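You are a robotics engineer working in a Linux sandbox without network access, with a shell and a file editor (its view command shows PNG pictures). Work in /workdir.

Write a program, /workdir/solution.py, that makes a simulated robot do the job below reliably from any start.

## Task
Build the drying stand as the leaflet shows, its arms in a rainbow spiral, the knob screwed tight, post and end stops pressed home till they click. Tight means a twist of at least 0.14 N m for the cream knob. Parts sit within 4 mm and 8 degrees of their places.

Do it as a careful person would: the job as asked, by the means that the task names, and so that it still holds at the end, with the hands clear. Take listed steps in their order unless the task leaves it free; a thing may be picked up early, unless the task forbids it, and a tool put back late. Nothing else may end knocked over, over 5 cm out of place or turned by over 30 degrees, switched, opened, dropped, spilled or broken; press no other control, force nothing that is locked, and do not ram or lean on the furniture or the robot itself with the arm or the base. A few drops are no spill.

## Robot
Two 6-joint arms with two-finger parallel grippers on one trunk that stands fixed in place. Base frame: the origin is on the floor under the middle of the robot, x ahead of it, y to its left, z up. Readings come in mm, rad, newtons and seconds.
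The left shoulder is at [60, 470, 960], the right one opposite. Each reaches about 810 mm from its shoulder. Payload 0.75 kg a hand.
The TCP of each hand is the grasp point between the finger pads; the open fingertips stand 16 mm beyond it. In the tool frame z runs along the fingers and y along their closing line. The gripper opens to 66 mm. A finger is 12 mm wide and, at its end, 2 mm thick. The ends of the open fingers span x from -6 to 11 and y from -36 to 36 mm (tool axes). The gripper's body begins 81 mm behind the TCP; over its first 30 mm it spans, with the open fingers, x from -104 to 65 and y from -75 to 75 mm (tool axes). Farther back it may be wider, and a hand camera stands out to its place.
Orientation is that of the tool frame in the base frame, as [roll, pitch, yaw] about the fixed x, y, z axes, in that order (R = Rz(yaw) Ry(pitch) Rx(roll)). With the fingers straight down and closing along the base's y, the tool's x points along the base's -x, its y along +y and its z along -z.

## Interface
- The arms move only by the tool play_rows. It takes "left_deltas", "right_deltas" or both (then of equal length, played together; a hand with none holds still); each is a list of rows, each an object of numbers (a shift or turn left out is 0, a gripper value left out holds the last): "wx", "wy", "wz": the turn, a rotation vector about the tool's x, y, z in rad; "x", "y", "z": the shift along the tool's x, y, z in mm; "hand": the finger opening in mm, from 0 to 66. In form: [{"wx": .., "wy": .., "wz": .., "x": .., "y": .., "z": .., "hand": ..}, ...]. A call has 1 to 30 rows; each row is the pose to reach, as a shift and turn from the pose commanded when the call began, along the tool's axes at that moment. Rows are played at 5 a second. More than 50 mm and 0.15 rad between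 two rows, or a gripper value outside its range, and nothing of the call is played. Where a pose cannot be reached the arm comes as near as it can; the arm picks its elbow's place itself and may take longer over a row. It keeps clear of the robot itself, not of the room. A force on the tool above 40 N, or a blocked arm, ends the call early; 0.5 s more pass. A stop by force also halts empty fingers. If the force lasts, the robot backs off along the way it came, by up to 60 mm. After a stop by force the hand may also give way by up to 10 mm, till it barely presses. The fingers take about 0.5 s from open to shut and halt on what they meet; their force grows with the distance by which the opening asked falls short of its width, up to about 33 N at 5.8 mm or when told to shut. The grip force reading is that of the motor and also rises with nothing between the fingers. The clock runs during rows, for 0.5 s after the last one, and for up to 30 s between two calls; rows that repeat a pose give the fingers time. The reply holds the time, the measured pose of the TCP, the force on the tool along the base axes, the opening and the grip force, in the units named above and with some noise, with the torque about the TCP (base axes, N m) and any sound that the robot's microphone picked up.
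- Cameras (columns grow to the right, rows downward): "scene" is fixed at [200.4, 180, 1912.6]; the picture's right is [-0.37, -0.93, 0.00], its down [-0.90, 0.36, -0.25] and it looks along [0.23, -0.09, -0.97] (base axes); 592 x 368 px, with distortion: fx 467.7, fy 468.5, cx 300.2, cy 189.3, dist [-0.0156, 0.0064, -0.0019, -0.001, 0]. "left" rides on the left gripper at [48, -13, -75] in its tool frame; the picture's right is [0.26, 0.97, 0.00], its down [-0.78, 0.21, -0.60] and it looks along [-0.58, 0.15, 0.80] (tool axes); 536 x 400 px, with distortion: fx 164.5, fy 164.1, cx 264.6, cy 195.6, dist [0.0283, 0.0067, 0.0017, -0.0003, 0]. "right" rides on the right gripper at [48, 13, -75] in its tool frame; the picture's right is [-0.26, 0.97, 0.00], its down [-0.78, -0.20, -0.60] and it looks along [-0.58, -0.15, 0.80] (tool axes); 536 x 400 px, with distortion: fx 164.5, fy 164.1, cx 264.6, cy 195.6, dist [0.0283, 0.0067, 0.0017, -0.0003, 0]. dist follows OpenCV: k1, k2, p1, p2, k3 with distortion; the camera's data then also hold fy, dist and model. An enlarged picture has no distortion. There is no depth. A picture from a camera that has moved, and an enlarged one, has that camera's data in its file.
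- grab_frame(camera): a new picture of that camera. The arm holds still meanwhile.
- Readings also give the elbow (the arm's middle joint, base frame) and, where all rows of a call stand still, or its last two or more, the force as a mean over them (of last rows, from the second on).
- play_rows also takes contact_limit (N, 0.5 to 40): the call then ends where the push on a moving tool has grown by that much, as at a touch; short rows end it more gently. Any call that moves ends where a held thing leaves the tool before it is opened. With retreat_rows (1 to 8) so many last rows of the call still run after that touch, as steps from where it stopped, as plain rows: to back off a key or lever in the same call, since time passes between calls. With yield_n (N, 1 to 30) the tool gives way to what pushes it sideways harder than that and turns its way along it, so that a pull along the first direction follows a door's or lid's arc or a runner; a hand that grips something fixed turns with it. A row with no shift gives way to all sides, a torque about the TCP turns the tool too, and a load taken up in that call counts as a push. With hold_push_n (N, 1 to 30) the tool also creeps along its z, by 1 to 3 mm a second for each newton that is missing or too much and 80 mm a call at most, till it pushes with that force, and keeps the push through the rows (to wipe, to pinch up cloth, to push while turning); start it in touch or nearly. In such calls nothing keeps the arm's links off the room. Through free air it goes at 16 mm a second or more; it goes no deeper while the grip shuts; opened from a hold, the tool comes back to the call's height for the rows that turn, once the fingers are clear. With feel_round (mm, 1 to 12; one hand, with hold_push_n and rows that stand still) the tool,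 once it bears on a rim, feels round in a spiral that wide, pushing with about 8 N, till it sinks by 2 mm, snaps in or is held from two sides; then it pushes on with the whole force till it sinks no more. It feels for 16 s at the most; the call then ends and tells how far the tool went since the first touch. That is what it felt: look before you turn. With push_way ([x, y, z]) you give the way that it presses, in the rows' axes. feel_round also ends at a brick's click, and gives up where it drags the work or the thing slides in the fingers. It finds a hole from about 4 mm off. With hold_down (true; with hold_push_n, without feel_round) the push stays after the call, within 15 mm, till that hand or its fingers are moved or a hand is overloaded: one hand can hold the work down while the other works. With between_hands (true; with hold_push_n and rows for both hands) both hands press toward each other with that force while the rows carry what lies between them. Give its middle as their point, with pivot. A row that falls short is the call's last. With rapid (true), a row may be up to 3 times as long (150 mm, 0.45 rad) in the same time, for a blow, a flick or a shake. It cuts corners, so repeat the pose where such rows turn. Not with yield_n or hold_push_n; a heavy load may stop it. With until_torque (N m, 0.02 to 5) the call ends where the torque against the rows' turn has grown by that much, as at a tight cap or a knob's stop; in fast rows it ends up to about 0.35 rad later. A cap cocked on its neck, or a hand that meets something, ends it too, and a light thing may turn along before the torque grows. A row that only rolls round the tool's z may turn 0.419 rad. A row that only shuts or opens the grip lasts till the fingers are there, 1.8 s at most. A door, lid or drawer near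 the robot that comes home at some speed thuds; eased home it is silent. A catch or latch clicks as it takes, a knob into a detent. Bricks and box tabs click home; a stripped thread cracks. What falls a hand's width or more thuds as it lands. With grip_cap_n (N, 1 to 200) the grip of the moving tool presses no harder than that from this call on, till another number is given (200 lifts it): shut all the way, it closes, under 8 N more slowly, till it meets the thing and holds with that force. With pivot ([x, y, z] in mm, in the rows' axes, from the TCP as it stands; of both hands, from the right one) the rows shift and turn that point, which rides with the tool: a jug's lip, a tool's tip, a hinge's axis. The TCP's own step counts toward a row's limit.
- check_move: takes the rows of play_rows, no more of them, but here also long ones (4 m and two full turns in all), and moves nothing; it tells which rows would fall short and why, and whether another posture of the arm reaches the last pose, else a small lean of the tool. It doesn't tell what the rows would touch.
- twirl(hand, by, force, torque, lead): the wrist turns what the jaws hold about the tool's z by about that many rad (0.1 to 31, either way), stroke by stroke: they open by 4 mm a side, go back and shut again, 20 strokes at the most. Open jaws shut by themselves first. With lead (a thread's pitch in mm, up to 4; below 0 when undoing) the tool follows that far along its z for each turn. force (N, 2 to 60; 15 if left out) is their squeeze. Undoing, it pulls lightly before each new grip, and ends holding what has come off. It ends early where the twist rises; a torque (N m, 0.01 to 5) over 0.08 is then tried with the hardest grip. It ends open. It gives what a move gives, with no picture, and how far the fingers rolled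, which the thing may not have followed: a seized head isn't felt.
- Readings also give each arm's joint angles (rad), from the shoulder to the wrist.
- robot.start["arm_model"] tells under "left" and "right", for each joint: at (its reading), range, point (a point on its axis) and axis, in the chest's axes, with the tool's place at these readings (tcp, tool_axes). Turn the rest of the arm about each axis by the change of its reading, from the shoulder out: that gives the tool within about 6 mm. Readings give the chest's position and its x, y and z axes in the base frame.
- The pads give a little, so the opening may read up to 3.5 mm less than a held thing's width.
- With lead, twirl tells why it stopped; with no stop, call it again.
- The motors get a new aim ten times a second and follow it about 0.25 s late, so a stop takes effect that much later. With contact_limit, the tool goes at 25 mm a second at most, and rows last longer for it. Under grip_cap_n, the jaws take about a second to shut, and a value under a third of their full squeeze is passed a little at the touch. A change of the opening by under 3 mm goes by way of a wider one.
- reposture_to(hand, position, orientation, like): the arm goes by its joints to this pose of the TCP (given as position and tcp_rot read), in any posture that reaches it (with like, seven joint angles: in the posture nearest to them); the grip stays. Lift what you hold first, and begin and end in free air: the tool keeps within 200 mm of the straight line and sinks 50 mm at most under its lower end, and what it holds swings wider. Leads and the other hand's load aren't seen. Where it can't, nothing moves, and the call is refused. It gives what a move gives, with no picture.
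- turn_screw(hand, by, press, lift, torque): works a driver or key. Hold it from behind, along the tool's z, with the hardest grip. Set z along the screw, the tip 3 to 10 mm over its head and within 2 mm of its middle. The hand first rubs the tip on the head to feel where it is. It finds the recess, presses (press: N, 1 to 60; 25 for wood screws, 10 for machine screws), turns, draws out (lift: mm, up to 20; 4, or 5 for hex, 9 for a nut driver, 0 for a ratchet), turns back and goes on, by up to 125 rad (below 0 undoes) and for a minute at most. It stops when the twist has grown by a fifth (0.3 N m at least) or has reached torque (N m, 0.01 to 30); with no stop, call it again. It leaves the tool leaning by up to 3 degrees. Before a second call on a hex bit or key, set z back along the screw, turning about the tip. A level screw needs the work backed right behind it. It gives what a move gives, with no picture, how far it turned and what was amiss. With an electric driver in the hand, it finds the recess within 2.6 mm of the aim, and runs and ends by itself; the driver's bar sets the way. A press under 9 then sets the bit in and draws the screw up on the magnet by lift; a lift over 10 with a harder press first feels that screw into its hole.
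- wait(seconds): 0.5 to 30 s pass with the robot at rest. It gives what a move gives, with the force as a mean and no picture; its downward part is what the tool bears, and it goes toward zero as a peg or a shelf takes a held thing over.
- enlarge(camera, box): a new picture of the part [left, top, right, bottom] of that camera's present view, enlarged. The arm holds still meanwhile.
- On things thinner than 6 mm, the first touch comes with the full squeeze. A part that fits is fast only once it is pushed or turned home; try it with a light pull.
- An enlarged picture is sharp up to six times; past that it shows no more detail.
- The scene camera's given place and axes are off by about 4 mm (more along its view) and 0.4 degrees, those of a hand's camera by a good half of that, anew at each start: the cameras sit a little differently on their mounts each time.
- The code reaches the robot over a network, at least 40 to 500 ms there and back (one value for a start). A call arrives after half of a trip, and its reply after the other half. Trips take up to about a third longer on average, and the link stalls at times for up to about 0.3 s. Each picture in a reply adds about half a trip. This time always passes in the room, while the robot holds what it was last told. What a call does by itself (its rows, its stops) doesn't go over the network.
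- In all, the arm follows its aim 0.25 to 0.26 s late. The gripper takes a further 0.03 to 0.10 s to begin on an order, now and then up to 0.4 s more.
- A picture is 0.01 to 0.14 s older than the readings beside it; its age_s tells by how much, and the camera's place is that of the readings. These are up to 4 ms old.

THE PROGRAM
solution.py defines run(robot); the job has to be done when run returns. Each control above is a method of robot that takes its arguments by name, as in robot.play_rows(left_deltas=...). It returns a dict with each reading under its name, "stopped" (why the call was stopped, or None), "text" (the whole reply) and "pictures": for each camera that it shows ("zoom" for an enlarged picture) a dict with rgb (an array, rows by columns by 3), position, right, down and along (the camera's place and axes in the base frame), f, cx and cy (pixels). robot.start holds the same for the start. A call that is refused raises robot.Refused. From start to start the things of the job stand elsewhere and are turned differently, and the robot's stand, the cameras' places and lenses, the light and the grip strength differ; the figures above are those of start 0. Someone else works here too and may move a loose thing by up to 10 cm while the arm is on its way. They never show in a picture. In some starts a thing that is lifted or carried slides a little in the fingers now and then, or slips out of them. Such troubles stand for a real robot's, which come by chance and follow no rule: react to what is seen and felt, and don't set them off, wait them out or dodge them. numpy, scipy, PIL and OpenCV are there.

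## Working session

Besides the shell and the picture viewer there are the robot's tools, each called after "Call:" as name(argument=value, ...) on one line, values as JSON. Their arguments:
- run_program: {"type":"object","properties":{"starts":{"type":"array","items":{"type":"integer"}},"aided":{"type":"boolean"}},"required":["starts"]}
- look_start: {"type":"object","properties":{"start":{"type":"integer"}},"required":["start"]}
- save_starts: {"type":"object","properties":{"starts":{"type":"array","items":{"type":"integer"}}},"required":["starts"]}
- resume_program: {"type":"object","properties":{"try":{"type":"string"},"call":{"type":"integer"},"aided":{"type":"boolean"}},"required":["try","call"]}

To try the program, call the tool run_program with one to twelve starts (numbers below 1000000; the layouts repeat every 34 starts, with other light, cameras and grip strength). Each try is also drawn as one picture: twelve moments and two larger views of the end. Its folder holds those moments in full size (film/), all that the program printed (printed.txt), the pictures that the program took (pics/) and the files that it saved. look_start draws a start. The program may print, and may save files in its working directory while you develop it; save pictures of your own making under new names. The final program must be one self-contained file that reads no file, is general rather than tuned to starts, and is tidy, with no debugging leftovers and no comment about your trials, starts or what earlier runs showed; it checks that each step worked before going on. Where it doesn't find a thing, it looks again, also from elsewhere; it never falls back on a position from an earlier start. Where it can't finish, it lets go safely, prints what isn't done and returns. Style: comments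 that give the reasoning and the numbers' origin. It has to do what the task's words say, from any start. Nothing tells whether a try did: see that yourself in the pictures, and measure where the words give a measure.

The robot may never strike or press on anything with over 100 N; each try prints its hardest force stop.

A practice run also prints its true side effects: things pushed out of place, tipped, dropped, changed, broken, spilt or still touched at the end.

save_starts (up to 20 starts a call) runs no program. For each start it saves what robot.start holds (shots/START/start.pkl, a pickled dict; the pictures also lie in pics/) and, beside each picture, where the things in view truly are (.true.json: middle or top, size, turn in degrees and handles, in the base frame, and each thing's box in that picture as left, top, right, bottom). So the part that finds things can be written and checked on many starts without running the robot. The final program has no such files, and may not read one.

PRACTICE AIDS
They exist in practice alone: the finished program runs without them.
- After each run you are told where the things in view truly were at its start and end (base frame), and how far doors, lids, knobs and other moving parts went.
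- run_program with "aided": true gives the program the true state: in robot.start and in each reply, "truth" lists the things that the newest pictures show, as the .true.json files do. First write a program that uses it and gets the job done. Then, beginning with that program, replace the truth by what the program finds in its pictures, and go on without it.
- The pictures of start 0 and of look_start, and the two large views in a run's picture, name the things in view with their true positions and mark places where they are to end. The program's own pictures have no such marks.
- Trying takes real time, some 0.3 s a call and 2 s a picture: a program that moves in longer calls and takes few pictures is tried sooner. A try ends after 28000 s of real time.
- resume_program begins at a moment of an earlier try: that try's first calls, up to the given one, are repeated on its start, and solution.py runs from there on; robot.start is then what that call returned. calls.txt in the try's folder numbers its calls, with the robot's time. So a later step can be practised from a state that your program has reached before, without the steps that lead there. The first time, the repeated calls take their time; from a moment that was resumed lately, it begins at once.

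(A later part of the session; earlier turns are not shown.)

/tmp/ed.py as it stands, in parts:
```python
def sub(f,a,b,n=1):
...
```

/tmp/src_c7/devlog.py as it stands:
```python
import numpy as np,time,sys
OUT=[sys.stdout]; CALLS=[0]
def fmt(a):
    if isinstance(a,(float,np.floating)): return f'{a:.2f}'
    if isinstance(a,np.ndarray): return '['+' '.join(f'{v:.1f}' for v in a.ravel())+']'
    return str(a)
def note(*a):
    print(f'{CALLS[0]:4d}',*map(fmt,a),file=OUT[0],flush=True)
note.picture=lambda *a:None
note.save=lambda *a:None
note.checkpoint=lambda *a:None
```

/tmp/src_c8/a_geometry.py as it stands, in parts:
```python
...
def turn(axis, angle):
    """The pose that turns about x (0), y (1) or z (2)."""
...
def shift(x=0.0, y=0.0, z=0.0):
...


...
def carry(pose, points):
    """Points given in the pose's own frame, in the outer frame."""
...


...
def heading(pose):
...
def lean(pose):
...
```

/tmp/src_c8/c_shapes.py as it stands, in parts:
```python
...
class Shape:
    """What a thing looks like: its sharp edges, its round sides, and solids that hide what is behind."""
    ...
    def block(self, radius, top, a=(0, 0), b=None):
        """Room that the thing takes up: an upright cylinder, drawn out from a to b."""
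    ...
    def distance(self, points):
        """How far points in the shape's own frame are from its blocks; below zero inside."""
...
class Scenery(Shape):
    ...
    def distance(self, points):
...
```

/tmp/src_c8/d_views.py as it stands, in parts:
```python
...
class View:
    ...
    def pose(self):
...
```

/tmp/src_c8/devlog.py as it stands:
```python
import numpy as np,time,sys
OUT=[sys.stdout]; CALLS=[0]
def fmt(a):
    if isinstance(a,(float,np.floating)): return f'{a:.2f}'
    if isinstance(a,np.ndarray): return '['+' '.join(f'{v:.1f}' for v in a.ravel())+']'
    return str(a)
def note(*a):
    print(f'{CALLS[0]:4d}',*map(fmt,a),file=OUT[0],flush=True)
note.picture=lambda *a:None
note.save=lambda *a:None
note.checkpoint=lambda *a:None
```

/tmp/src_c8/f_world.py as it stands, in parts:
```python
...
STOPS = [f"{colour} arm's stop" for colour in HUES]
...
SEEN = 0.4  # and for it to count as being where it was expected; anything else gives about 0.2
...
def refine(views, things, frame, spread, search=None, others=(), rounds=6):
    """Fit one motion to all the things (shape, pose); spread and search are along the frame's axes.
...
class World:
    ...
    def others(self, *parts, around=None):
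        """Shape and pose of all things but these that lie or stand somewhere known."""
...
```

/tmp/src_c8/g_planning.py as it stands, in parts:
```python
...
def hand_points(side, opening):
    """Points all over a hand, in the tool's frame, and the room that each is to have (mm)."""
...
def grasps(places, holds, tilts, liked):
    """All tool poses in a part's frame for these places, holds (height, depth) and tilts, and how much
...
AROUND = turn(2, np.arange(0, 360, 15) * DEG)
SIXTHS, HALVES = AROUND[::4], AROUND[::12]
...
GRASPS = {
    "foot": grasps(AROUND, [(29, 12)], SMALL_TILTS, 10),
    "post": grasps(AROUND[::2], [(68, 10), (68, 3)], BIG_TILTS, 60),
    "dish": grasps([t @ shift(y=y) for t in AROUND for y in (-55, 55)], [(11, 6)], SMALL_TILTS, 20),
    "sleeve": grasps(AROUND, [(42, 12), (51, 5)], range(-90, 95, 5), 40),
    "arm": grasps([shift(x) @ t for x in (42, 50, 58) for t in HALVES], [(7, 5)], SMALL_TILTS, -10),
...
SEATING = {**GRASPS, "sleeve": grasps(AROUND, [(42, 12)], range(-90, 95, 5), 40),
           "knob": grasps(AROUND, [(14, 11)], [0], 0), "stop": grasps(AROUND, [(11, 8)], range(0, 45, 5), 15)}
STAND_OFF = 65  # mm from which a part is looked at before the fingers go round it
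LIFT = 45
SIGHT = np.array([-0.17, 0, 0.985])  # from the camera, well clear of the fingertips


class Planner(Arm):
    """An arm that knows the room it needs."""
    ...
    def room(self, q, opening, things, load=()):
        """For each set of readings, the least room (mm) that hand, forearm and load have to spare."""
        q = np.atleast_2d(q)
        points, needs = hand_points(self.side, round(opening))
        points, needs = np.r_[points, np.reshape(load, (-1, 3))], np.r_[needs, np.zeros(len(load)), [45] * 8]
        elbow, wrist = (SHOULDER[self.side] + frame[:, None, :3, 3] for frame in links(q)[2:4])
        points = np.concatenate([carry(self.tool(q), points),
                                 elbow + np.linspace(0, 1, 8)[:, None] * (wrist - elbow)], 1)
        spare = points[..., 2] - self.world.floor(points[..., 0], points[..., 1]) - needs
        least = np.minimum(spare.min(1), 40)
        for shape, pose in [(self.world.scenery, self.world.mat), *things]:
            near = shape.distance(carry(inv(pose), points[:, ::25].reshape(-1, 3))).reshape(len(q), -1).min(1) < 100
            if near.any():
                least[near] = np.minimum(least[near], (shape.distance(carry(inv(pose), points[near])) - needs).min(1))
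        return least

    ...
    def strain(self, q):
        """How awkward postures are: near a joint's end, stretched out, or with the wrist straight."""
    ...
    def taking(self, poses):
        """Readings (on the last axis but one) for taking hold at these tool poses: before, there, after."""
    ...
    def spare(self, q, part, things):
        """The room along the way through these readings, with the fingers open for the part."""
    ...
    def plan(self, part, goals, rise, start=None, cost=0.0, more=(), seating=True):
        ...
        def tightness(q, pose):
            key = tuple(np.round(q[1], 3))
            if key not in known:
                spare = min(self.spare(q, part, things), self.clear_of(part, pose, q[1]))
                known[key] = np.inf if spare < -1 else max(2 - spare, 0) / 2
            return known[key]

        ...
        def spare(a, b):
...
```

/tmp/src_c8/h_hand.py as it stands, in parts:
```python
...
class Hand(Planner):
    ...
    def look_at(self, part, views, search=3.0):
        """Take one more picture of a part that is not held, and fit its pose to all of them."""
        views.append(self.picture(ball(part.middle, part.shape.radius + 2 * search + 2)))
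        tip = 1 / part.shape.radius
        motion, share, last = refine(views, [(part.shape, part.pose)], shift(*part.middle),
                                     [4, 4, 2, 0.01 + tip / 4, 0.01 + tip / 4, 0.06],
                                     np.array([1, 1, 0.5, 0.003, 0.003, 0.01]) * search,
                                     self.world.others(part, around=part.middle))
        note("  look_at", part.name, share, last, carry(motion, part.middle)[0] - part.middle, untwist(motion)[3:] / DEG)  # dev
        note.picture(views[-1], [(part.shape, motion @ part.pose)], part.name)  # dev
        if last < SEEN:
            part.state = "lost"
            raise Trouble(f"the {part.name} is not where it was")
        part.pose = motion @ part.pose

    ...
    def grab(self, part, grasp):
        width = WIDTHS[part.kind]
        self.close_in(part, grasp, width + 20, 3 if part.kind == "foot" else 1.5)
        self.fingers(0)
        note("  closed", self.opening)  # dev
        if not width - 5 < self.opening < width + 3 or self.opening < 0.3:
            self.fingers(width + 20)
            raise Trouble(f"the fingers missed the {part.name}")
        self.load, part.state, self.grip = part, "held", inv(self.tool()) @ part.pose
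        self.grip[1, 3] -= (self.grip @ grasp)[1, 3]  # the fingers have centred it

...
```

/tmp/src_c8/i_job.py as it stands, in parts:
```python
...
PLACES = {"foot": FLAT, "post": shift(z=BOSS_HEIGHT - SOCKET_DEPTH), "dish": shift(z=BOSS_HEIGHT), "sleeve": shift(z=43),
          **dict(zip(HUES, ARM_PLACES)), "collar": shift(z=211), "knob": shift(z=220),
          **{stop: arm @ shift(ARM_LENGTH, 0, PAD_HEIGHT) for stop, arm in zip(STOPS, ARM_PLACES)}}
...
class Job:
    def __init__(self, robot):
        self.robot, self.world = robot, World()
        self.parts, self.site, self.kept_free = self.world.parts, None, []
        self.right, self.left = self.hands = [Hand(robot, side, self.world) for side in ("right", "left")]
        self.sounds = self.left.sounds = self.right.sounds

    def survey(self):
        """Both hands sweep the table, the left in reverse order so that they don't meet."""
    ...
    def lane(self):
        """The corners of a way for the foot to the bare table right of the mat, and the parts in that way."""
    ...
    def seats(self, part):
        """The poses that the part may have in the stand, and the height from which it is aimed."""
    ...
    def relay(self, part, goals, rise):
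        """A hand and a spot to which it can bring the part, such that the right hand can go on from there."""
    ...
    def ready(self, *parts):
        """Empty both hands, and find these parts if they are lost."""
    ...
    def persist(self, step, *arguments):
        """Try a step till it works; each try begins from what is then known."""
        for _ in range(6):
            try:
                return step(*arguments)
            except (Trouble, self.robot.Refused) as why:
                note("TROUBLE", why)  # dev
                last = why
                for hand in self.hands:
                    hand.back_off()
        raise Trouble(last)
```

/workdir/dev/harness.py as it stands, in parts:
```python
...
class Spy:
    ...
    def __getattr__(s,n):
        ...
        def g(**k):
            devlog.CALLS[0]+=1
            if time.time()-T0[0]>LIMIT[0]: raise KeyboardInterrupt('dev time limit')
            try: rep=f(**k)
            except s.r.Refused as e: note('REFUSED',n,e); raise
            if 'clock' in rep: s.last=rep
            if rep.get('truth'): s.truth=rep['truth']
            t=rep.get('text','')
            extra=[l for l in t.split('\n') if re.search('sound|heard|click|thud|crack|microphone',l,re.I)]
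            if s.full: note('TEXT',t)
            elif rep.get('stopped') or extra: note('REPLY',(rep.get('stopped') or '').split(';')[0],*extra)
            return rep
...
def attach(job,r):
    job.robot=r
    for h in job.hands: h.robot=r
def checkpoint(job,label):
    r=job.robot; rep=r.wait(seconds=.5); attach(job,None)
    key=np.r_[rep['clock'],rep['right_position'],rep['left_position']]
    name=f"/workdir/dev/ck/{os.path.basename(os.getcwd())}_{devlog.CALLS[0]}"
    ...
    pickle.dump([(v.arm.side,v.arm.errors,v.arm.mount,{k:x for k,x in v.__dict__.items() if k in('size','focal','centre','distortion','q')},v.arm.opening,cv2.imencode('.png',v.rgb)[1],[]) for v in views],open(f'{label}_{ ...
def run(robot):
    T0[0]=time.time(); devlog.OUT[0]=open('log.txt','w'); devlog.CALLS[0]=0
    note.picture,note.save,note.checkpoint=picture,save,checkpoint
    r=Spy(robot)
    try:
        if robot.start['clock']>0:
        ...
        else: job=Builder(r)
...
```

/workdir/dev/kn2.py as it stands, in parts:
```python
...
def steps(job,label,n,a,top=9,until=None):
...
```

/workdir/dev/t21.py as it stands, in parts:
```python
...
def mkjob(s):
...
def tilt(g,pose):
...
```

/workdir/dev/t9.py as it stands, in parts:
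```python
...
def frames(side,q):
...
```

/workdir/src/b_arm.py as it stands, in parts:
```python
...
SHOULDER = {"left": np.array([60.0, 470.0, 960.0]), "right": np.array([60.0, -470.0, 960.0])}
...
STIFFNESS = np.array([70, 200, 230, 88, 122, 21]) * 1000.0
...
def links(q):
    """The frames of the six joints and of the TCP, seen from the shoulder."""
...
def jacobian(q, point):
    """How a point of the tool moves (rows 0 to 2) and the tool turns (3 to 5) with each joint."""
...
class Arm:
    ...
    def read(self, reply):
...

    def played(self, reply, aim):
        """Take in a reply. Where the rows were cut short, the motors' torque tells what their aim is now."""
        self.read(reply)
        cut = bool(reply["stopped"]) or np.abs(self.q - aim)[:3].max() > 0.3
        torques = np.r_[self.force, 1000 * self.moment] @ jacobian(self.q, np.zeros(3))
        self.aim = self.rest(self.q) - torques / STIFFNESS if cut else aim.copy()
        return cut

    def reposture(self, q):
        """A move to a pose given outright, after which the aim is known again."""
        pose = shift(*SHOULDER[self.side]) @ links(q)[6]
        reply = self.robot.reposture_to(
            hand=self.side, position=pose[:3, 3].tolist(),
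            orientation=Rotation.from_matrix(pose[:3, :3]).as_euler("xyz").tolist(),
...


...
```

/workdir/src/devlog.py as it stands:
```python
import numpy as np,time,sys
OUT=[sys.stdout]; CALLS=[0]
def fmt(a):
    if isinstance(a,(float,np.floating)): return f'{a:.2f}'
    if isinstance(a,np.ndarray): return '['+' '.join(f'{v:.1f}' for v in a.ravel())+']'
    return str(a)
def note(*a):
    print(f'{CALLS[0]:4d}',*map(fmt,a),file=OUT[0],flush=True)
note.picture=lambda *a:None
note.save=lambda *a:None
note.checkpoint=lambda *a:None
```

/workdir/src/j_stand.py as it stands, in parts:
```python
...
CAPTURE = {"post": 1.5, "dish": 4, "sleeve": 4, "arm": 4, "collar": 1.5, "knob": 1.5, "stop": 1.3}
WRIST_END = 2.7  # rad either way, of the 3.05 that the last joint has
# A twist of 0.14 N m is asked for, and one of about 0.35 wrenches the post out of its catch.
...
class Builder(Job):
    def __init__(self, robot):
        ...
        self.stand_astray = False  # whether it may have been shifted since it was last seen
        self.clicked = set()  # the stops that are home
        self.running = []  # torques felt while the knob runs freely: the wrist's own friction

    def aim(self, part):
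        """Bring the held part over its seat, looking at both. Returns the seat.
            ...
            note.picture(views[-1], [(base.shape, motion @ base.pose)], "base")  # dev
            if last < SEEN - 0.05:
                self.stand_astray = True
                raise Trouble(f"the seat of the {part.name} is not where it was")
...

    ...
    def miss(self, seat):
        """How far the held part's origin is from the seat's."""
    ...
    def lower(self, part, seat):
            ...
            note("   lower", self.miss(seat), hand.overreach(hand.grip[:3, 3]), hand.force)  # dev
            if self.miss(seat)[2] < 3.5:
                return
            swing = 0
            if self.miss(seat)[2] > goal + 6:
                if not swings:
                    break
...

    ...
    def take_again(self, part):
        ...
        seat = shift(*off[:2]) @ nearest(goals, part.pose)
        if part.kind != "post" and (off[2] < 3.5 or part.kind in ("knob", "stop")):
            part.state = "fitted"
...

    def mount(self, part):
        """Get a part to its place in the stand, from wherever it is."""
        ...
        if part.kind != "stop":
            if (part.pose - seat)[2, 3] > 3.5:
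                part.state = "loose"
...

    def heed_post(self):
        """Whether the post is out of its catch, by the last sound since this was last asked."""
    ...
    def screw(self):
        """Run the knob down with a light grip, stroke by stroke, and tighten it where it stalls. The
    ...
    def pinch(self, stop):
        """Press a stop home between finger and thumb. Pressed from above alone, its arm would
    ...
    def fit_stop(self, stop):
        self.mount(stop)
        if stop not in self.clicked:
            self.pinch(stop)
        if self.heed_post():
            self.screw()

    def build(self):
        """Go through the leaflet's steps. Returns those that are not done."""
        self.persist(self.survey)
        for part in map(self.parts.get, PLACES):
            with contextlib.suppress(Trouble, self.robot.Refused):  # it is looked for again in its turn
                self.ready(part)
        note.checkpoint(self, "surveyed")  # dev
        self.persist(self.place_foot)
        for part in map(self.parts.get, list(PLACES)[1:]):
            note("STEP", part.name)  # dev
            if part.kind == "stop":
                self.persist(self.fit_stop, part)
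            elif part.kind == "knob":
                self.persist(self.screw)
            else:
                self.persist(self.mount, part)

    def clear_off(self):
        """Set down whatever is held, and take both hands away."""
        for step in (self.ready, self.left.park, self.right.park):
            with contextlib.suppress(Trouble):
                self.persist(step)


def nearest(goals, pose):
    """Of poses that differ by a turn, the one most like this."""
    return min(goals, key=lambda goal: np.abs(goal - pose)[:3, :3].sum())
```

```bash
cd /workdir; rm -rf /tmp/src_c9; cp -r src /tmp/src_c9; cat /tmp/ed.py; cat > /tmp/e.py <<'E'
from ed import *
# platform
sub('g_planning.py','''SIGHT = np.array([-0.17, 0, 0.985])  # from the camera, well clear of the fingertips
''','''SIGHT = np.array([-0.17, 0, 0.985])  # from the camera, well clear of the fingertips
# The robot's own platform, as check_move outlines it: short of it, an arm halts of its own accord.
PLATFORM = Shape().block(60, 830, (125, -590), (125, 590))
''')
sub('g_planning.py','''        elbow, wrist = (SHOULDER[self.side] + frame[:, None, :3, 3] for frame in links(q)[2:4])
''','''        frames = shift(*SHOULDER[self.side]) @ links(q)
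        elbow, wrist = frames[2:4, :, None, :3, 3]
        to_platform = PLATFORM.distance(carry(frames[6], points[::3])).min(1) - 6
''')
sub('g_planning.py','least = np.minimum(spare.min(1), 40)','least = np.minimum(np.minimum(spare.min(1), to_platform), 40)')
sub('g_planning.py','''                known[key] = np.inf if spare < -1 else max(2 - spare, 0) / 2
''','''                # A part that has slid in the fingers has to go on all the same, even if they brush the mat.
                known[key] = np.inf if spare < (-6 if held else -1) else max(2 - spare, 0) / 2
''')
# resync
cut('b_arm.py','    def played(self, reply, aim):','    def reposture','''    def played(self, reply, aim):
        """Take in a reply; returns whether the rows were cut short. The motors' torque then tells what
        their aim is now, and so it does where the robot has quietly halted them a little short."""
        self.read(reply)
        cut = bool(reply["stopped"]) or np.abs(self.q - aim)[:3].max() > 0.3
        rest = self.rest(self.q)
        felt = rest - np.r_[self.force, 1000 * self.moment] @ jacobian(self.q, np.zeros(3)) / STIFFNESS
        astray = (np.abs(felt - aim) > 0.015 + 0.3 * np.abs(aim - rest))[:3].any()
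        if astray and not cut: note("RESYNC", (felt - aim) * 1000, (aim - rest) * 1000)  # dev
        self.aim = felt if cut or astray else aim.copy()
        return cut

''')
# look_at
sub('h_hand.py','''        if last < SEEN:
            part.state = "lost"
''','''        if last < SEEN:  # pictures from unlike postures may disagree by 2 mm, so the last is also tried alone
            last = refine(views[-1:], [(part.shape, motion @ part.pose)], shift(*part.middle), [2, 2, 2, 0.02, 0.02, 0.03],
                          [1, 1, 1, 0.003, 0.003, 0.01], self.world.others(part, around=part.middle))[1]
            note("  alone", last)  # dev
        if last < SEEN:
            part.state = "lost"
''')
sub('j_stand.py','''            if last < SEEN - 0.05:
                self.stand_astray = True''','''            if last < SEEN - (0.05 if len(views) == 1 else 0.15):  # a peg alone hardly stands out from its pad
                self.stand_astray = True''')
sub('j_stand.py','''            if self.miss(seat)[2] < 3.5:
                return
            swing = 0
            if self.miss(seat)[2] > goal + 6:
''','''            height, swing = self.miss(seat)[2], 0
            if height < (HOME if goal < 0 else HOME / 2):
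                return
            if height > goal + 6:
''')
sub('j_stand.py','(off[2] < 3.5 or part.kind','(off[2] < HOME or part.kind')
sub('j_stand.py','if (part.pose - seat)[2, 3] > 3.5:','if (part.pose - seat)[2, 3] > HOME:')
sub('j_stand.py','WRIST_END = 2.7','''HOME = 7  # mm over its seat within which a part counts as down: heights are read up to 4 mm off
WRIST_END = 2.7''')
E
PYTHONPATH=/tmp python3 /tmp/e.py; sed -n 1,200p dev/t21.py | head -60; cat src/c_shapes.py | sed -n 68,196p
```

```text
def sub(f,a,b,n=1):
    f='/workdir/src/'+f; s=open(f).read(); assert a in s,(f,a); open(f,'w').write(s.replace(a,b,n))
def cut(f,a,b,new):
    f='/workdir/src/'+f; s=open(f).read(); i=s.index(a); j=s.index(b,i+1) if b else len(s); open(f,'w').write(s[:i]+new+s[j:])
from tools import *
from i_job import *
def mkjob(s):
    st,log=pickle.load(open(f'/workdir/runs/011_start{s}/survey.pkl','rb'))
    errs,W=pickle.load(open(f'/tmp/world{s}.pkl','rb'))
    J=Job(type('R',(),{'start':st})); J.world=W; J.parts=W.parts; W.scenery=Scenery(); [W.found(p,p.pose) for p in W.parts.values() if p.state=="loose"]
    for h,e in zip(J.hands,errs): h.world=W; h.errors=e
    return J
def tilt(g,pose):
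    T=pose@g; return round(np.arcsin(-T[2,0])/DEG)
import i_job,h_hand
i_job.note=n=lambda *a:None; n.checkpoint=n
def fake(J,out):
    def shift_part(part,hand,plan,spots,costs):
        out.append(f'[{part.name[:3]} {hand.side[0]}{plan[0]:.1f}]'); part.pose=plan[2]
    J.shift_part=shift_part; J.call=lambda h:None
    for h in J.hands:
        h.grab=h.let_go=h.look_at=h.read_socket=lambda *a:None
        def drag(goal,h=h): out.append(f'<{h.side[0]} {goal[0,3]:.0f},{goal[1,3]:.0f}>'); J.parts['foot'].pose=goal
        h.drag=drag
        def take(part,g): 
            plan=J.right.plan(part,*J.seats(part)); out.append(f'{part.name[:3]}:{plan[0]:.1f}t{tilt(g,plan[2])}')
        h.take=take
if __name__=='__main__':
  for s in (STARTS if len(sys.argv)<2 else map(int,sys.argv[1:])):
    J=mkjob(s); out=[]; t=time.time(); fake(J,out)
    try: J.place_foot()
    except Trouble as e: print(s,out,e); continue
    for name in list(PLACES)[1:]:
        p=J.parts[name]
        try:
            if p.state=='loose': J.fetch(p)
        except Trouble as e: out.append(name+':NONE')
        p.pose,p.state=J.seats(p)[0][0],'fitted'
    print(s,round(time.time()-t),' '.join(out),flush=True)
                              swept(normals[i - 1], a), swept(normals[i], a), hollow)
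        for i in np.nonzero(runs[:, 1] > 1.3)[0]:
            if hexagon:
                for a in flats:
                    self.line(swept(corners[i], a + 30 * DEG), swept(corners[i + 1], a + 30 * DEG),
                              swept(normals[i], a), swept(normals[i], a + 60 * DEG))
                rings = [swept(p, flats + 30 * DEG) for p in corners[i:i + 2]]
            else:
                self.sides.append((middle, profile[i], profile[i + 1]))
                rings = [middle + swept(p, np.arange(16) * np.pi / 8) for p in profile[i:i + 2]]
            if solid:
                self.solid(np.concatenate(rings))
        return self

    def outline(self, eye):
        """Points and tangents of the edges that face the eye, all in the shape's own frame."""
        sight = eye - self.edges[:, :3]
        sight /= np.linalg.norm(sight, axis=1)[:, None]
        facing = np.stack([(sight * self.edges[:, k:k + 3]).sum(1) for k in (6, 9)])
        seen = np.where(self.edges[:, 12] > 0, facing.min(0) > 0.05, facing.max(0) > 0.02)
        rows = [self.edges[seen, :6]]
        for middle, low, high in self.sides:
            e = eye - middle
            slope = (high[0] - low[0]) / (high[1] - low[1])
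            ratio = (low[0] + slope * (e[2] - low[1])) / max(np.hypot(e[0], e[1]), 1e-6)
            if abs(ratio) < 0.98:
                count = max(int(high[1] - low[1]), 1)
                for a in np.arctan2(e[1], e[0]) + np.array([-1, 1]) * np.arccos(ratio):
                    start, end = (middle + [r * np.cos(a), r * np.sin(a), z] for r, z in (low, high))
                    rows.append(np.c_[start + np.outer((np.arange(count) + 0.5) / count, end - start),
                                      np.tile((end - start) / np.linalg.norm(end - start), (count, 1))])
        rows = np.concatenate(rows)
        rows = rows[~self.hides(rows[:, :3], eye)]
        return rows[:, :3], rows[:, 3:]

    def hides(self, points, eye):
        hidden = np.zeros(len(points), bool)
        for normals, offsets, _ in self.solids:
            height = points @ normals.T + offsets
            rise = normals @ eye + offsets - height
            with np.errstate(divide="ignore", invalid="ignore"):
                crossing = -height / rise
            enters = np.where(rise < 0, crossing, 0).max(1, initial=0)
            hidden |= enters < np.where(rise >= 0, crossing, 1).min(1, initial=1)
        return hidden

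    def middle(self):
        return (self.edges[:, :3].min(0) + self.edges[:, :3].max(0)) / 2

    def radius(self):
        return np.linalg.norm(self.edges[:, :3] - self.middle, axis=1).max()


def box(low, high):
    return np.array(list(itertools.product(*zip(low, high))), float)


# A finger from its tip up, 1 mm larger than it is: the tool's z, its x from and to, its thickness.
FINGER = np.array([(17.5, -7.5, 8.5, 3.2), (-30, -22, 16.5, 22.5), (-38, -25, 18, 24), (-41, -26, 24.5, 25),
                   (-49, -28, 28, 25.5), (-57, -24, 25, 25.5), (-76, -19, 22, 25.5)])


def finger_points(sections, opening):
    """Points round these sections of a finger. Its pad slopes by 4 degrees: shut, only the tips touch."""
    return np.array([(x, opening / 2 + y, z) for z, back, front, thick in sections
                     for x in (back, 0, front) for y in (0.06 * (16 - z) - 0.3, thick)])


def fingers_shape(opening):
    shape = Shape()
    for corners in (finger_points(FINGER[:3], opening), finger_points(FINGER[2:], opening)):
        shape.solid(corners, 0).solid(corners * [1, -1, 1], 0)
    return shape


# The kit, measured in enlarged pictures (mm). Each origin is the middle of the underside.
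ARM_LENGTH, HUB_HEIGHT, PAD_HEIGHT, PEG_TOP = 114.5, 18.0, 12.6, 21.5
BOSS_HEIGHT, POST_LENGTH, STUD_START = 40.0, 214.0, 195.5
MAT_SIZE, MAT_TOP, TABLE_TOP = np.array([360.0, 850.0]), 736.0, 730.0
STUD = [(4, 194), (4, STUD_START), (4, 212.8), (2.9, POST_LENGTH), (0, POST_LENGTH)]
PEG = [(0, 0), (8.7, 0), (8.7, PAD_HEIGHT), (3.15, PAD_HEIGHT), (3.15, 19.5), (2, PEG_TOP), (0, PEG_TOP)]


def arm_shape():
    shape = Shape().turned([(0, 0), (15, 0), (15, 17.3), (14.4, 17.9), (0, 17.9)])
    shape.turned([(9, 17.9), (7.26, 17.9), (7.26, 0)], hexagon=True)
    shape.turned(PEG, x=ARM_LENGTH, smooth=[4])
    for side in (-1, 1):
        shape.line((16, side * 4.1, 12.1), (104, side * 4.1, 12.1), (0, side, 0), UP, step=2)
        shape.line((16, side * 4.1, 0), (104, side * 4.1, 0), (0, side, 0), -UP, step=2)
    shape.block(15, HUB_HEIGHT).block(4.1, 12.1, b=(ARM_LENGTH, 0)).block(8.7, PEG_TOP, (ARM_LENGTH, 0))
    return shape.solid(box((10, -4.1, -0.1), (107, 4.1, 12.1)))


def plate_shape(size, height):
    shape = Shape()
    corners = np.array([(-1, -1, 1), (1, -1, 1), (1, 1, 1), (-1, 1, 1)]) * np.r_[np.divide(size, 2), height]
    for a, b in zip(corners, np.roll(corners, 1, axis=0)):
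        shape.line(a, b, step=2)
    return shape


SHAPES = {
    "foot": Shape().turned([(0, 1.8), (70, 1.8), (70, 11.1), (19, 14), (17.06, 39), (16.06, 40), (0, 40)], smooth=[3])
    .turned([(9, 40), (7.27, 40), (7.27, 35)], hexagon=True).block(70, 13).block(18.5, BOSS_HEIGHT),
    "post": Shape().turned([(0, 0), (5.7, 0), (7, 2), (7, 189), (4.2, STUD_START), (0, STUD_START)], hexagon=True)
    .turned(STUD, smooth=[1]).block(8, 192).block(4, POST_LENGTH),
    "stud": Shape().turned(STUD, smooth=[1]),
    "peg": Shape().turned(PEG, x=ARM_LENGTH, smooth=[4]),
    "dish": Shape().turned([(0, 1.9), (56, 1.9), (57, 18), (53.85, 18), (51.85, 3), (8.6, 3), (8.6, 0)],
                           smooth=[4], solid=False).block(57, 18)
    .solid([(54 * np.cos(a), 54 * np.sin(a), z) for a in np.arange(16) * np.pi / 8 for z in (0, 2.9)]),
    "sleeve": Shape().turned([(8.6, 5), (8.6, 0), (12.4, 0), (13, 0.6), (13, 59.4), (12.4, 60), (8.6, 60), (8.6, 55)])
    .block(13, 60),
    "arm": arm_shape(),
    "collar": Shape().turned([(4.5, 3), (4.5, 0.6), (5.1, 0), (14.4, 0), (15, 0.6), (15, 8.4), (14.4, 9), (5.1, 9),
                              (4.5, 8.4), (4.5, 5)]).block(15, 9),
    "knob": Shape().turned([(0, 1.8), (16.15, 1.8), (16.15, 20), (14.9, 22), (0, 22)], smooth=[2]).block(16.7, 22),
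    "stop": Shape().turned([(0, 1.2), (9.5, 1.2), (9.5, 16), (8.07, 19.5), (0, 19.5)], smooth=[2]).block(9.5, 19.5),
    "socket": Shape().turned([(17.06, 39), (16.06, 40), (7.27, 40)]).turned([(9, 40), (7.27, 40), (7.27, 35)], hexagon=True),
    "cradle": plate_shape((214, 44), 3).block(24, 3, (-90, 0), (90, 0))
    .block(6.5, 25, (-62, -16), (-62, 16)).block(6.5, 25, (62, -16), (62, 16)),
    "mat": plate_shape(MAT_SIZE, 0),
}


class Scenery(Shape):
```

```bash
cd /workdir; cat > /tmp/e.py <<'E'
from ed import *
cut('j_stand.py','    def build(self):','def nearest(','''    def build(self):
        """Go through the leaflet's steps."""
        self.persist(self.survey)
        for part in map(self.parts.get, PLACES):
            with contextlib.suppress(*self.mishaps):  # it is looked for again in its turn
                self.ready(part)
        note.checkpoint(self, "surveyed")  # dev
        self.persist(self.place_foot)
        for name in ("post", "dish", "sleeve", *HUES, "collar"):
            note("STEP", name)  # dev
            self.persist(self.mount, self.parts[name])
        note("STEP knob")  # dev
        self.persist(self.screw)
        for stop in map(self.parts.get, 2 * STOPS):  # one that fails has a second turn after the others
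            note("STEP", stop.name)  # dev
            with contextlib.suppress(Trouble):
                self.persist(self.fit_stop, stop)

    def clear_off(self):
        """Set down whatever is held, and take both hands away."""
        for step in (self.ready, self.left.park, self.right.park):
            with contextlib.suppress(Trouble):
                self.persist(step)

    def undone(self):
        """What the leaflet asks for and is not known to be so."""
        parts = list(map(self.parts.get, PLACES))
        fitted = [p for p in parts if p.state == "fitted"]
        return ([f"the {p.name} is not in its place" for p in parts if p not in fitted]
                + [f"the {p.name} is not fast" for p in fitted
                   if p.kind in ("knob", "stop") and p not in self.fast or p.kind == "post" and self.heed_post()])

    def work(self):
        try:
            self.build()
        except Trouble as why:
            print(f"Giving up: {why}.")
        self.clear_off()
        undone = self.undone()
        print(f"Not done: {'; '.join(undone)}." if undone else "The drying stand is built.")


''')
open('/workdir/src/j_stand.py','a').write('''

def run(robot):
    Builder(robot).work()
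''')
s=open('/workdir/src/j_stand.py').read().replace('self.clicked','self.fast').replace('# the stops that are home','# the stops that have clicked home, and the knob once it is tight')
open('/workdir/src/j_stand.py','w').write(s)
sub('j_stand.py','''        stalled = knob in self.fast
''','''        stalled = knob in self.fast
        self.fast.discard(knob)
''')
sub('j_stand.py','''        self.mount(stop)
        if stop not in self.fast:
            self.pinch(stop)
        if self.heed_post():
            self.screw()
''','''        if stop not in self.fast:
            self.mount(stop)
        if stop not in self.fast:  # it may have clicked as it was put on
            self.pinch(stop)
        if self.heed_post() or self.parts["knob"] not in self.fast:
            self.screw()
''')
sub('i_job.py','''        self.sounds = self.left.sounds = self.right.sounds
''','''        self.sounds = self.left.sounds = self.right.sounds
        self.mishaps = Trouble, robot.Refused, ValueError  # the last from a fit or plan with nothing to go on
''')
sub('i_job.py','''            except (Trouble, self.robot.Refused) as why:
                note("TROUBLE", why)  # dev
''','''            except self.mishaps as why:
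                note("TROUBLE", why if isinstance(why, Trouble) else __import__("traceback").format_exc())  # dev
''')
sub('g_planning.py','''        for shape, pose in [(self.world.scenery, self.world.mat), *things]:''','''        for shape, pose in things if self.world.mat is None else [(self.world.scenery, self.world.mat), *things]:''')
E
PYTHONPATH=/tmp python3 /tmp/e.py
python3 - <<'E'
s=open('/workdir/dev/harness.py').read()
s=s.replace("'sound|heard|click|thud|crack|microphone'","'sound|heard|click|thud|crack|microphone|short|body|as near'")
s=s.replace("    r=job.robot; rep=r.wait(seconds=.5); attach(job,None)","    r=job.robot; rep=r.wait(seconds=.5); attach(job,None); job.mishaps=None")
s=s.replace("    job.robot=r\n","    job.robot=r\n    if r is not None: job.mishaps=(Trouble,r.Refused,ValueError)\n")
open('/workdir/dev/harness.py','w').write(s)
E
cat > build.py <<'E'
"""Concatenate src/a..j into one file, without the dev lines."""
import glob,re,sys
out=[]
for f in sorted(glob.glob('/workdir/src/[a-j]_*.py')):
    s=''.join(l for l in open(f) if not l.rstrip().endswith('# dev') and not re.match(r'from [a-j]_\w+ import \*',l))
    out.append(s.strip('\n'))
s=open('/workdir/src/head.txt').read()+'\n\n\n'.join(out)+'\n'
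s=re.sub(r'\n{4,}','\n\n\n',s)
open(sys.argv[1] if len(sys.argv)>1 else '/workdir/solution.py','w').write(s)
E
cat > src/head.txt <<'E'
"""Builds the drying stand: foot, post, dish, sleeve, six arms in a rainbow spiral, collar, knob, six stops.

The hands' cameras find the parts by fitting their outlines to the edges in the pictures; the same
fit tells how far the arms' readings are off. The foot is slid to a place that the right hand can
work all round, and that hand builds the stand. The left hand passes over what lies out of its reach.
Each step is checked by eye, ear or touch, and tried anew from what is then seen if it has failed.
"""
E
python3 build.py /tmp/sol.py; python3 -m pyflakes /tmp/sol.py 2>&1 | head; python3 -c "import ast;ast.parse(open('/tmp/sol.py').read())"; wc /tmp/sol.py; grep -n "note\|dev" /tmp/sol.py
cd dev; export PYTHONPATH=$PYTHONPATH:/workdir/src; ls /tmp/world*.pkl | wc -l; nproc; (for s in "0 1 2 3 4" "5 6 7 8 9" "10 11 12 13 14" "15 16 17 18 19"; do OMP_NUM_THREADS=1 timeout 500 python3 t21.py $s > /tmp/t21_${s%% *}.txt 2>&1 & done; wait); cat /tmp/t21_{0,5,10,15}.txt
```

```text
python3.13: No module named pyflakes
  2186  14606 116317 /tmp/sol.py
10
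2
Traceback (most recent call last):
  File "/workdir/dev/t21.py", line 26, in <module>
    J=mkjob(s); out=[]; t=time.time(); fake(J,out)
  File "/workdir/dev/t21.py", line 6, in mkjob
    J=Job(type('R',(),{'start':st})); J.world=W; J.parts=W.parts; W.scenery=Scenery(); [W.found(p,p.pose) for p in W.parts.values() if p.state=="loose"]
  File "/workdir/src/i_job.py", line 31, in __init__
    self.mishaps = Trouble, robot.Refused, ValueError  # the last from a fit or plan with nothing to go on
                            ^^^^^^^^^^^^^
AttributeError: type object 'R' has no attribute 'Refused'
Traceback (most recent call last):
  File "/workdir/dev/t21.py", line 26, in <module>
    J=mkjob(s); out=[]; t=time.time(); fake(J,out)
  File "/workdir/dev/t21.py", line 6, in mkjob
    J=Job(type('R',(),{'start':st})); J.world=W; J.parts=W.parts; W.scenery=Scenery(); [W.found(p,p.pose) for p in W.parts.values() if p.state=="loose"]
  File "/workdir/src/i_job.py", line 31, in __init__
    self.mishaps = Trouble, robot.Refused, ValueError  # the last from a fit or plan with nothing to go on
                            ^^^^^^^^^^^^^
AttributeError: type object 'R' has no attribute 'Refused'
Traceback (most recent call last):
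  File "/workdir/dev/t21.py", line 26, in <module>
    J=mkjob(s); out=[]; t=time.time(); fake(J,out)
  File "/workdir/dev/t21.py", line 4, in mkjob
    st,log=pickle.load(open(f'/workdir/runs/011_start{s}/survey.pkl','rb'))
                       ~~~~^^^^^^^^^^^^^^^^^^^^^^^^^^^^^^^^^^^^^^^^^^^^^^^
FileNotFoundError: [Errno 2] No such file or directory: '/workdir/runs/011_start10/survey.pkl'
Traceback (most recent call last):
  File "/workdir/dev/t21.py", line 26, in <module>
    J=mkjob(s); out=[]; t=time.time(); fake(J,out)
  File "/workdir/dev/t21.py", line 4, in mkjob
    st,log=pickle.load(open(f'/workdir/runs/011_start{s}/survey.pkl','rb'))
                       ~~~~^^^^^^^^^^^^^^^^^^^^^^^^^^^^^^^^^^^^^^^^^^^^^^^
FileNotFoundError: [Errno 2] No such file or directory: '/workdir/runs/011_start15/survey.pkl'
```

```bash
cd /workdir/dev; export PYTHONPATH=$PYTHONPATH:/workdir/src; sed -i "s/{'start':st}/{'start':st,'Refused':KeyError}/" t21.py; ls /tmp/world*.pkl; L=$(ls /tmp/world*.pkl | grep -o '[0-9]\+' | sort -n | tr '\n' ' '); set -- $L; (OMP_NUM_THREADS=1 timeout 500 python3 t21.py $1 $2 $3 $4 $5 > /tmp/t21_a.txt 2>&1 & OMP_NUM_THREADS=1 timeout 500 python3 t21.py $6 $7 $8 $9 ${10} > /tmp/t21_b.txt 2>&1; wait); cat /tmp/t21_[ab].txt
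```

```text
/tmp/world0.pkl
/tmp/world1.pkl
/tmp/world11.pkl
/tmp/world14.pkl
/tmp/world17.pkl
/tmp/world19.pkl
/tmp/world2.pkl
/tmp/world3.pkl
/tmp/world5.pkl
/tmp/world8.pkl
0 21 [red r0.9] [yel r1.3] <l 487,-7> <r 477,-127> <r 476,-367> <r 466,-512> [kno r0.5] pos:1.2t55 [dis l0.8] dis:0.6t30 [sle l0.8] sle:1.9t55 red:0.1t-15 [ora l2.0] ora:0.9t-25 yel:0.3t-10 [gre l2.2] gre:1.7t-20 blu:0.4t-15 [pur l2.1] pur:0.7t-10 col:1.2t25 kno:0.0t0 red:0.1t10 ora:0.2t20 yel:0.1t10 gre:1.0t30 blu:0.1t15 pur:0.5t25
1 27 [red r0.6] [yel r1.3] [blu r1.7] <l 552,3> <r 478,-123> <r 419,-363> <r 429,-583> pos:1.3t55 [dis l0.8] dis:0.6t30 [sle l0.9] sle:2.9t55 red:0.4t-15 [ora l1.8] ora:0.9t-30 yel:1.2t-10 [gre l2.0] gre:0.7t10 blu:1.3t-25 [pur l2.0] pur:0.7t-15 col:0.1t0 [kno r0.5] kno:0.0t0 red:0.5t25 ora:0.2t20 yel:0.1t10 gre:1.2t30 blu:0.1t15 pur:0.6t25
2 28 [col r0.2] [red r0.9] [yel r0.8] <r 391,-68> <r 385,-308> <r 458,-501> pos:1.5t55 [dis l0.2] dis:0.6t30 [sle l1.0] sle:2.3t55 red:1.1t-15 orange:NONE yel:0.1t-10 [gre l0.6] gre:0.4t5 blu:0.3t-15 [pur l0.7] pur:0.3t5 col:0.1t-10 kno:0.0t0 red:0.4t20 ora:0.1t10 yel:0.1t15 gre:0.1t5 blu:0.1t10 pur:0.1t5
3 35 [col r0.1] [red r1.0] [yel r1.5] <r 509,-60> <r 464,-356> <r 454,-419> <r 442,-614> pos:1.1t60 [dis l0.8] dis:0.7t30 [sle l6.6] sle:1.7t55 red:0.5t-15 [ora l2.1] [ora r0.9] ora:0.3t-5 yel:0.6t-20 [gre l2.2] gre:1.0t-30 blu:0.7t0 [pur l2.2] pur:0.8t-10 col:0.0t0 [kno r2.3] kno:0.0t0 red:0.3t20 ora:0.3t20 yel:0.1t10 gre:0.6t25 blu:0.1t5 pur:0.3t20
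5 24 [red r0.5] [yel r1.1] <r 428,-125> <r 428,-365> <r 418,-585> pos:1.9t60 [dis l0.4] dis:0.7t30 [sle l1.1] sle:2.6t55 red:0.3t-15 [ora l1.2] ora:0.6t10 yel:0.2t0 [gre l1.2] gre:0.5t5 blu:0.5t-15 [pur l1.3] pur:0.6t-10 col:0.1t5 kno:0.6t0 red:0.1t15 ora:0.2t0 yel:0.1t5 gre:0.1t15 blu:0.3t20 pur:0.1t5
8 27 [red r0.5] [yel r0.6] <l 381,-75> <r 380,-315> <r 470,-485> pos:1.6t60 [dis l0.3] dis:0.6t30 [sle l0.8] sle:2.1t55 red:0.8t-15 [ora l0.9] ora:0.9t10 yel:0.2t-20 [gre l0.6] gre:0.1t0 blu:0.2t-10 [pur l1.2] pur:0.7t0 [col l3.1] col:0.1t5 kno:0.0t0 red:0.4t20 ora:0.1t10 yel:0.1t15 gre:0.1t5 blu:0.5t10 pur:0.1t5
11 23 [col r0.1] [red r0.7] [yel r1.4] [blu r0.8] <r 432,-161> <r 396,-402> <r 450,-621> pos:1.6t60 [dis l0.2] dis:0.6t30 sle:5.2t55 red:1.4t-15 [ora l1.6] ora:1.1t-30 yel:0.1t-10 [gre l1.2] gre:0.5t5 blu:0.4t-15 [pur l1.7] pur:0.9t15 col:0.0t0 kno:1.5t0 red:0.1t5 ora:0.1t5 yel:0.1t5 gre:0.2t20 blu:0.1t15 pur:0.1t10
14 26 [col r0.2] [red r0.8] [yel r0.7] <r 448,-175> <r 369,-455> <r 400,-675> [red r0.1] pos:2.0t55 [dis l0.2] dis:0.6t30 [sle l1.2] sle:2.4t55 red:0.5t-15 [ora l1.2] ora:0.7t-15 yel:0.3t0 [gre l1.1] gre:0.4t5 blue:NONE [pur l1.2] pur:0.7t-20 col:0.0t0 kno:0.0t0 red:0.1t5 ora:0.1t5 yel:0.1t10 gre:0.1t15 blu:0.1t5 pur:0.1t5
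17 21 [col r0.1] [red r1.0] [yel r1.3] <r 428,-163> <r 431,-403> <r 443,-597> [red r0.2] pos:1.8t60 [dis l0.3] dis:0.6t30 sle:3.5t55 red:0.3t-15 [ora l1.3] ora:0.6t10 yel:0.5t-20 [gre l1.2] gre:0.3t0 blu:0.5t-15 [pur l1.3] pur:0.6t-10 col:0.0t0 kno:1.4t0 red:0.1t15 ora:0.1t5 yel:0.1t15 gre:0.1t5 blu:0.1t20 pur:0.1t5
19 18 [col r0.0] [red r1.2] [yel r1.7] <r 497,-84> <r 487,-124> <r 464,-364> <r 461,-559> [red r0.5] pos:1.3t55 [dis l0.7] dis:0.6t30 red:0.1t-15 [ora l1.9] ora:1.0t-30 yel:0.6t-20 [gre l2.2] gre:1.1t-30 blu:0.4t-15 [pur l2.1] pur:0.8t-10 col:0.0t0 kno:3.9t0 red:1.2t30 ora:0.7t25 yel:0.5t25 gre:0.1t10 blu:0.1t15 pur:0.8t10
```

```bash
cd /workdir/dev; export PYTHONPATH=$PYTHONPATH:/workdir/src; cat > t41.py <<'E'
from t21 import *
import g_planning as G
for s,name in ((2,'orange'),(14,'blue'),(0,'orange'),(0,'blue'),(8,'blue'),(8,'orange')):
    J=mkjob(s); p=J.parts[name]; print(s,name,p.pose[:3,3].round(),round(heading(p.pose)/DEG),'mat',J.world.mat[:2,3].round())
    for h in J.hands:
        holds,dis=GRASPS['arm']; tk=h.taking(p.pose@holds); c=dis+h.strain(tk).max(-1)
        rows=[]
        for k in np.argsort(c):
            if not np.isfinite(c[k]): break
            q=np.concatenate([np.linspace(tk[k,0],tk[k,1],5),np.linspace(tk[k,1],tk[k,2],3)[1:]])
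            pts=hand_points(h.side,24)[0]
            pl=G.PLATFORM.distance(carry((shift(*SHOULDER[h.side])@links(q))[6],pts)).min()
            rows.append((round(c[k],1),tilt(holds[k],p.pose),int(holds[k][0,3]),round(heading(p.pose@holds[k])/DEG),round(pl),round(h.spare(tk[k],p,J.world.others(p)))))
        print('  ',h.side,len(rows),[tuple(map(float,r)) for r in sorted(rows,key=lambda r:-r[4])[:5]])
E
python3 t41.py
```

```text
2 orange [244. 402. 736.] -87 mat [408.  93.]
   right 0 []
   left 79 [(1.7, -5.0, 57.0, 93.0, -9.0, -15.0), (1.9, -5.0, 49.0, 93.0, -9.0, -15.0), (2.1, -5.0, 41.0, 93.0, -9.0, -15.0), (2.6, 5.0, 57.0, -87.0, -9.0, -14.0), (2.8, 5.0, 49.0, -87.0, -9.0, -14.0)]
14 blue [ 276. -175.  735.] -90 mat [457. -54.]
   right 53 [(1.4, -1.0, 42.0, -90.0, -10.0, -16.0), (1.5, -1.0, 50.0, -90.0, -10.0, -16.0), (1.7, -1.0, 58.0, -90.0, -10.0, -16.0), (3.0, -41.0, 46.0, 107.0, -10.0, -16.0), (3.0, -41.0, 54.0, 107.0, -10.0, -16.0)]
   left 0 []
0 orange [371. 342. 736.] 89 mat [507.  33.]
   right 0 []
   left 126 [(0.1, -10.0, 42.0, 89.0, 109.0, 2.0), (0.1, -10.0, 50.0, 89.0, 109.0, 2.0), (0.1, -10.0, 58.0, 89.0, 109.0, 2.0), (0.2, -5.0, 42.0, 89.0, 109.0, 2.0), (0.3, -5.0, 50.0, 89.0, 109.0, 2.0)]
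0 blue [ 370. -112.  736.] -87 mat [507.  33.]
   right 122 [(1.1, -45.0, 62.0, 93.0, 119.0, 2.0), (1.4, -50.0, 63.0, 93.0, 119.0, -11.0), (1.4, -50.0, 55.0, 93.0, 119.0, -11.0), (4.0, 50.0, 63.0, -87.0, 119.0, 1.0), (0.6, -25.0, 59.0, 93.0, 118.0, 2.0)]
   left 12 [(3.7, -40.0, 37.0, -87.0, 103.0, -13.0), (3.7, -45.0, 37.0, -87.0, 102.0, -13.0), (4.1, -45.0, 45.0, -87.0, 102.0, -12.0), (4.6, 40.0, 37.0, 93.0, 102.0, 2.0), (5.3, 45.0, 45.0, 93.0, 102.0, 1.0)]
8 blue [ 267. -103.  736.] -84 mat [411.  85.]
   right 124 [(0.8, -40.0, 62.0, 96.0, 18.0, 2.0), (1.0, -45.0, 62.0, 96.0, 18.0, 2.0), (3.7, 40.0, 62.0, -84.0, 18.0, 2.0), (0.8, -40.0, 54.0, 96.0, 17.0, 2.0), (0.9, -35.0, 61.0, 96.0, 17.0, 2.0)]
   left 26 [(5.9, -25.0, 56.0, -84.0, 7.0, 1.0), (3.0, 25.0, 56.0, 96.0, 6.0, 0.0), (4.0, 20.0, 49.0, 96.0, 6.0, 0.0), (4.3, -30.0, 55.0, -84.0, 6.0, 0.0), (4.5, -25.0, 40.0, -84.0, 6.0, 0.0)]
8 orange [284. 304. 736.] 90 mat [411.  85.]
   right 0 []
   left 114 [(0.1, -20.0, 41.0, 90.0, 22.0, 2.0), (0.1, -20.0, 49.0, 90.0, 22.0, 2.0), (0.1, -20.0, 57.0, 90.0, 22.0, 2.0), (1.2, 10.0, 50.0, -90.0, 22.0, 2.0), (1.2, 10.0, 42.0, -90.0, 22.0, 2.0)]
```

```bash
cd /workdir; cat > /tmp/e.py <<'E'
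from ed import *
sub('g_planning.py','''           "knob": grasps(AROUND, [(14, 11)], [0], 0), "stop": grasps(AROUND, [(11, 8)], range(0, 45, 5), 15)}
''','''           "knob": grasps(AROUND, [(14, 11)], [0], 0), "stop": grasps(AROUND, [(11, 8)], range(0, 45, 5), 15)}
# An arm that lies close along the robot's platform is taken with the hand leaning away sideways.
for angle, rise, dislike in ((12, 2.5, 3), (24, 4.5, 6)):
    askew = grasps([shift(46, 0, 7 + rise) @ half @ turn(0, way * angle * DEG) @ shift(z=-7) for half in HALVES for way in (-1, 1)],
                   [(7, 5)], range(-20, 25, 10), 0)
    GRASPS["arm"] = np.r_[GRASPS["arm"][0], askew[0]], np.r_[GRASPS["arm"][1], askew[1] + dislike]
''')
sub('h_hand.py','''        self.grip[1, 3] -= (self.grip @ grasp)[1, 3]''','''        if part.kind == "arm":  # the pads have set its bar square
            self.grip = self.grip @ shift(z=8) @ turn(0, np.arctan(self.grip[1, 2] / self.grip[1, 1])) @ shift(z=-8)
            grasp = shift(grasp[0, 3])
        self.grip[1, 3] -= (self.grip @ grasp)[1, 3]''')
E
PYTHONPATH=/tmp python3 /tmp/e.py; cd dev; export PYTHONPATH=$PYTHONPATH:/workdir/src; cat > t41.py <<'E'
from t21 import *
import g_planning as G
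for s,name,dx in ((2,'orange',0),(2,'orange',-12),(2,'orange',-24),(14,'blue',0),(14,'blue',-15),(8,'blue',0),(8,'blue',-25)):
    J=mkjob(s); p=J.parts[name]; p.pose=shift(dx)@p.pose; J.lane(); t=time.time()
    r=J.relay(p,*J.seats(p))
    print(s,name,p.pose[:3,3].round(),round(lean(p.pose)/DEG), r and (r[0].side,round(r[1][0],1),round(np.arcsin(r[1][1][2,1])/DEG),tilt(r[1][1],p.pose)),round(time.time()-t))
E
python3 t41.py
```

```text
2 orange [244. 402. 736.] 0 ('left', np.float64(4.6), -12, 0) 2
2 orange [232. 402. 736.] 0 ('left', np.float64(5.4), -12, 0) 2
2 orange [220. 402. 736.] 0 ('left', np.float64(8.0), -24, 0) 3
14 blue [ 276. -175.  735.] 18 ('right', np.float64(4.7), 12, -11) 2
14 blue [ 261. -175.  735.] 18 ('right', np.float64(7.1), 24, -1) 2
8 blue [ 267. -103.  736.] 0 ('right', np.float64(0.2), 0, -10) 2
8 blue [ 242. -103.  736.] 0 ('right', np.float64(3.9), 12, 0) 3
```

```bash
cd /workdir; cat > dev/script.py <<'E'
from harness import *
FROM='067'
def script(job):
    LIMIT[0]=5400
    job.work(); note('UNDONE',job.undone())
E
cat solution.py; free -m
```

```text
import sys
sys.path[:0]=['/workdir/src','/workdir/dev']
from harness import run
               total        used        free      shared  buff/cache   available
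Mem:            3984         371        3381          13         473        3613
Swap:              0           0           0
```

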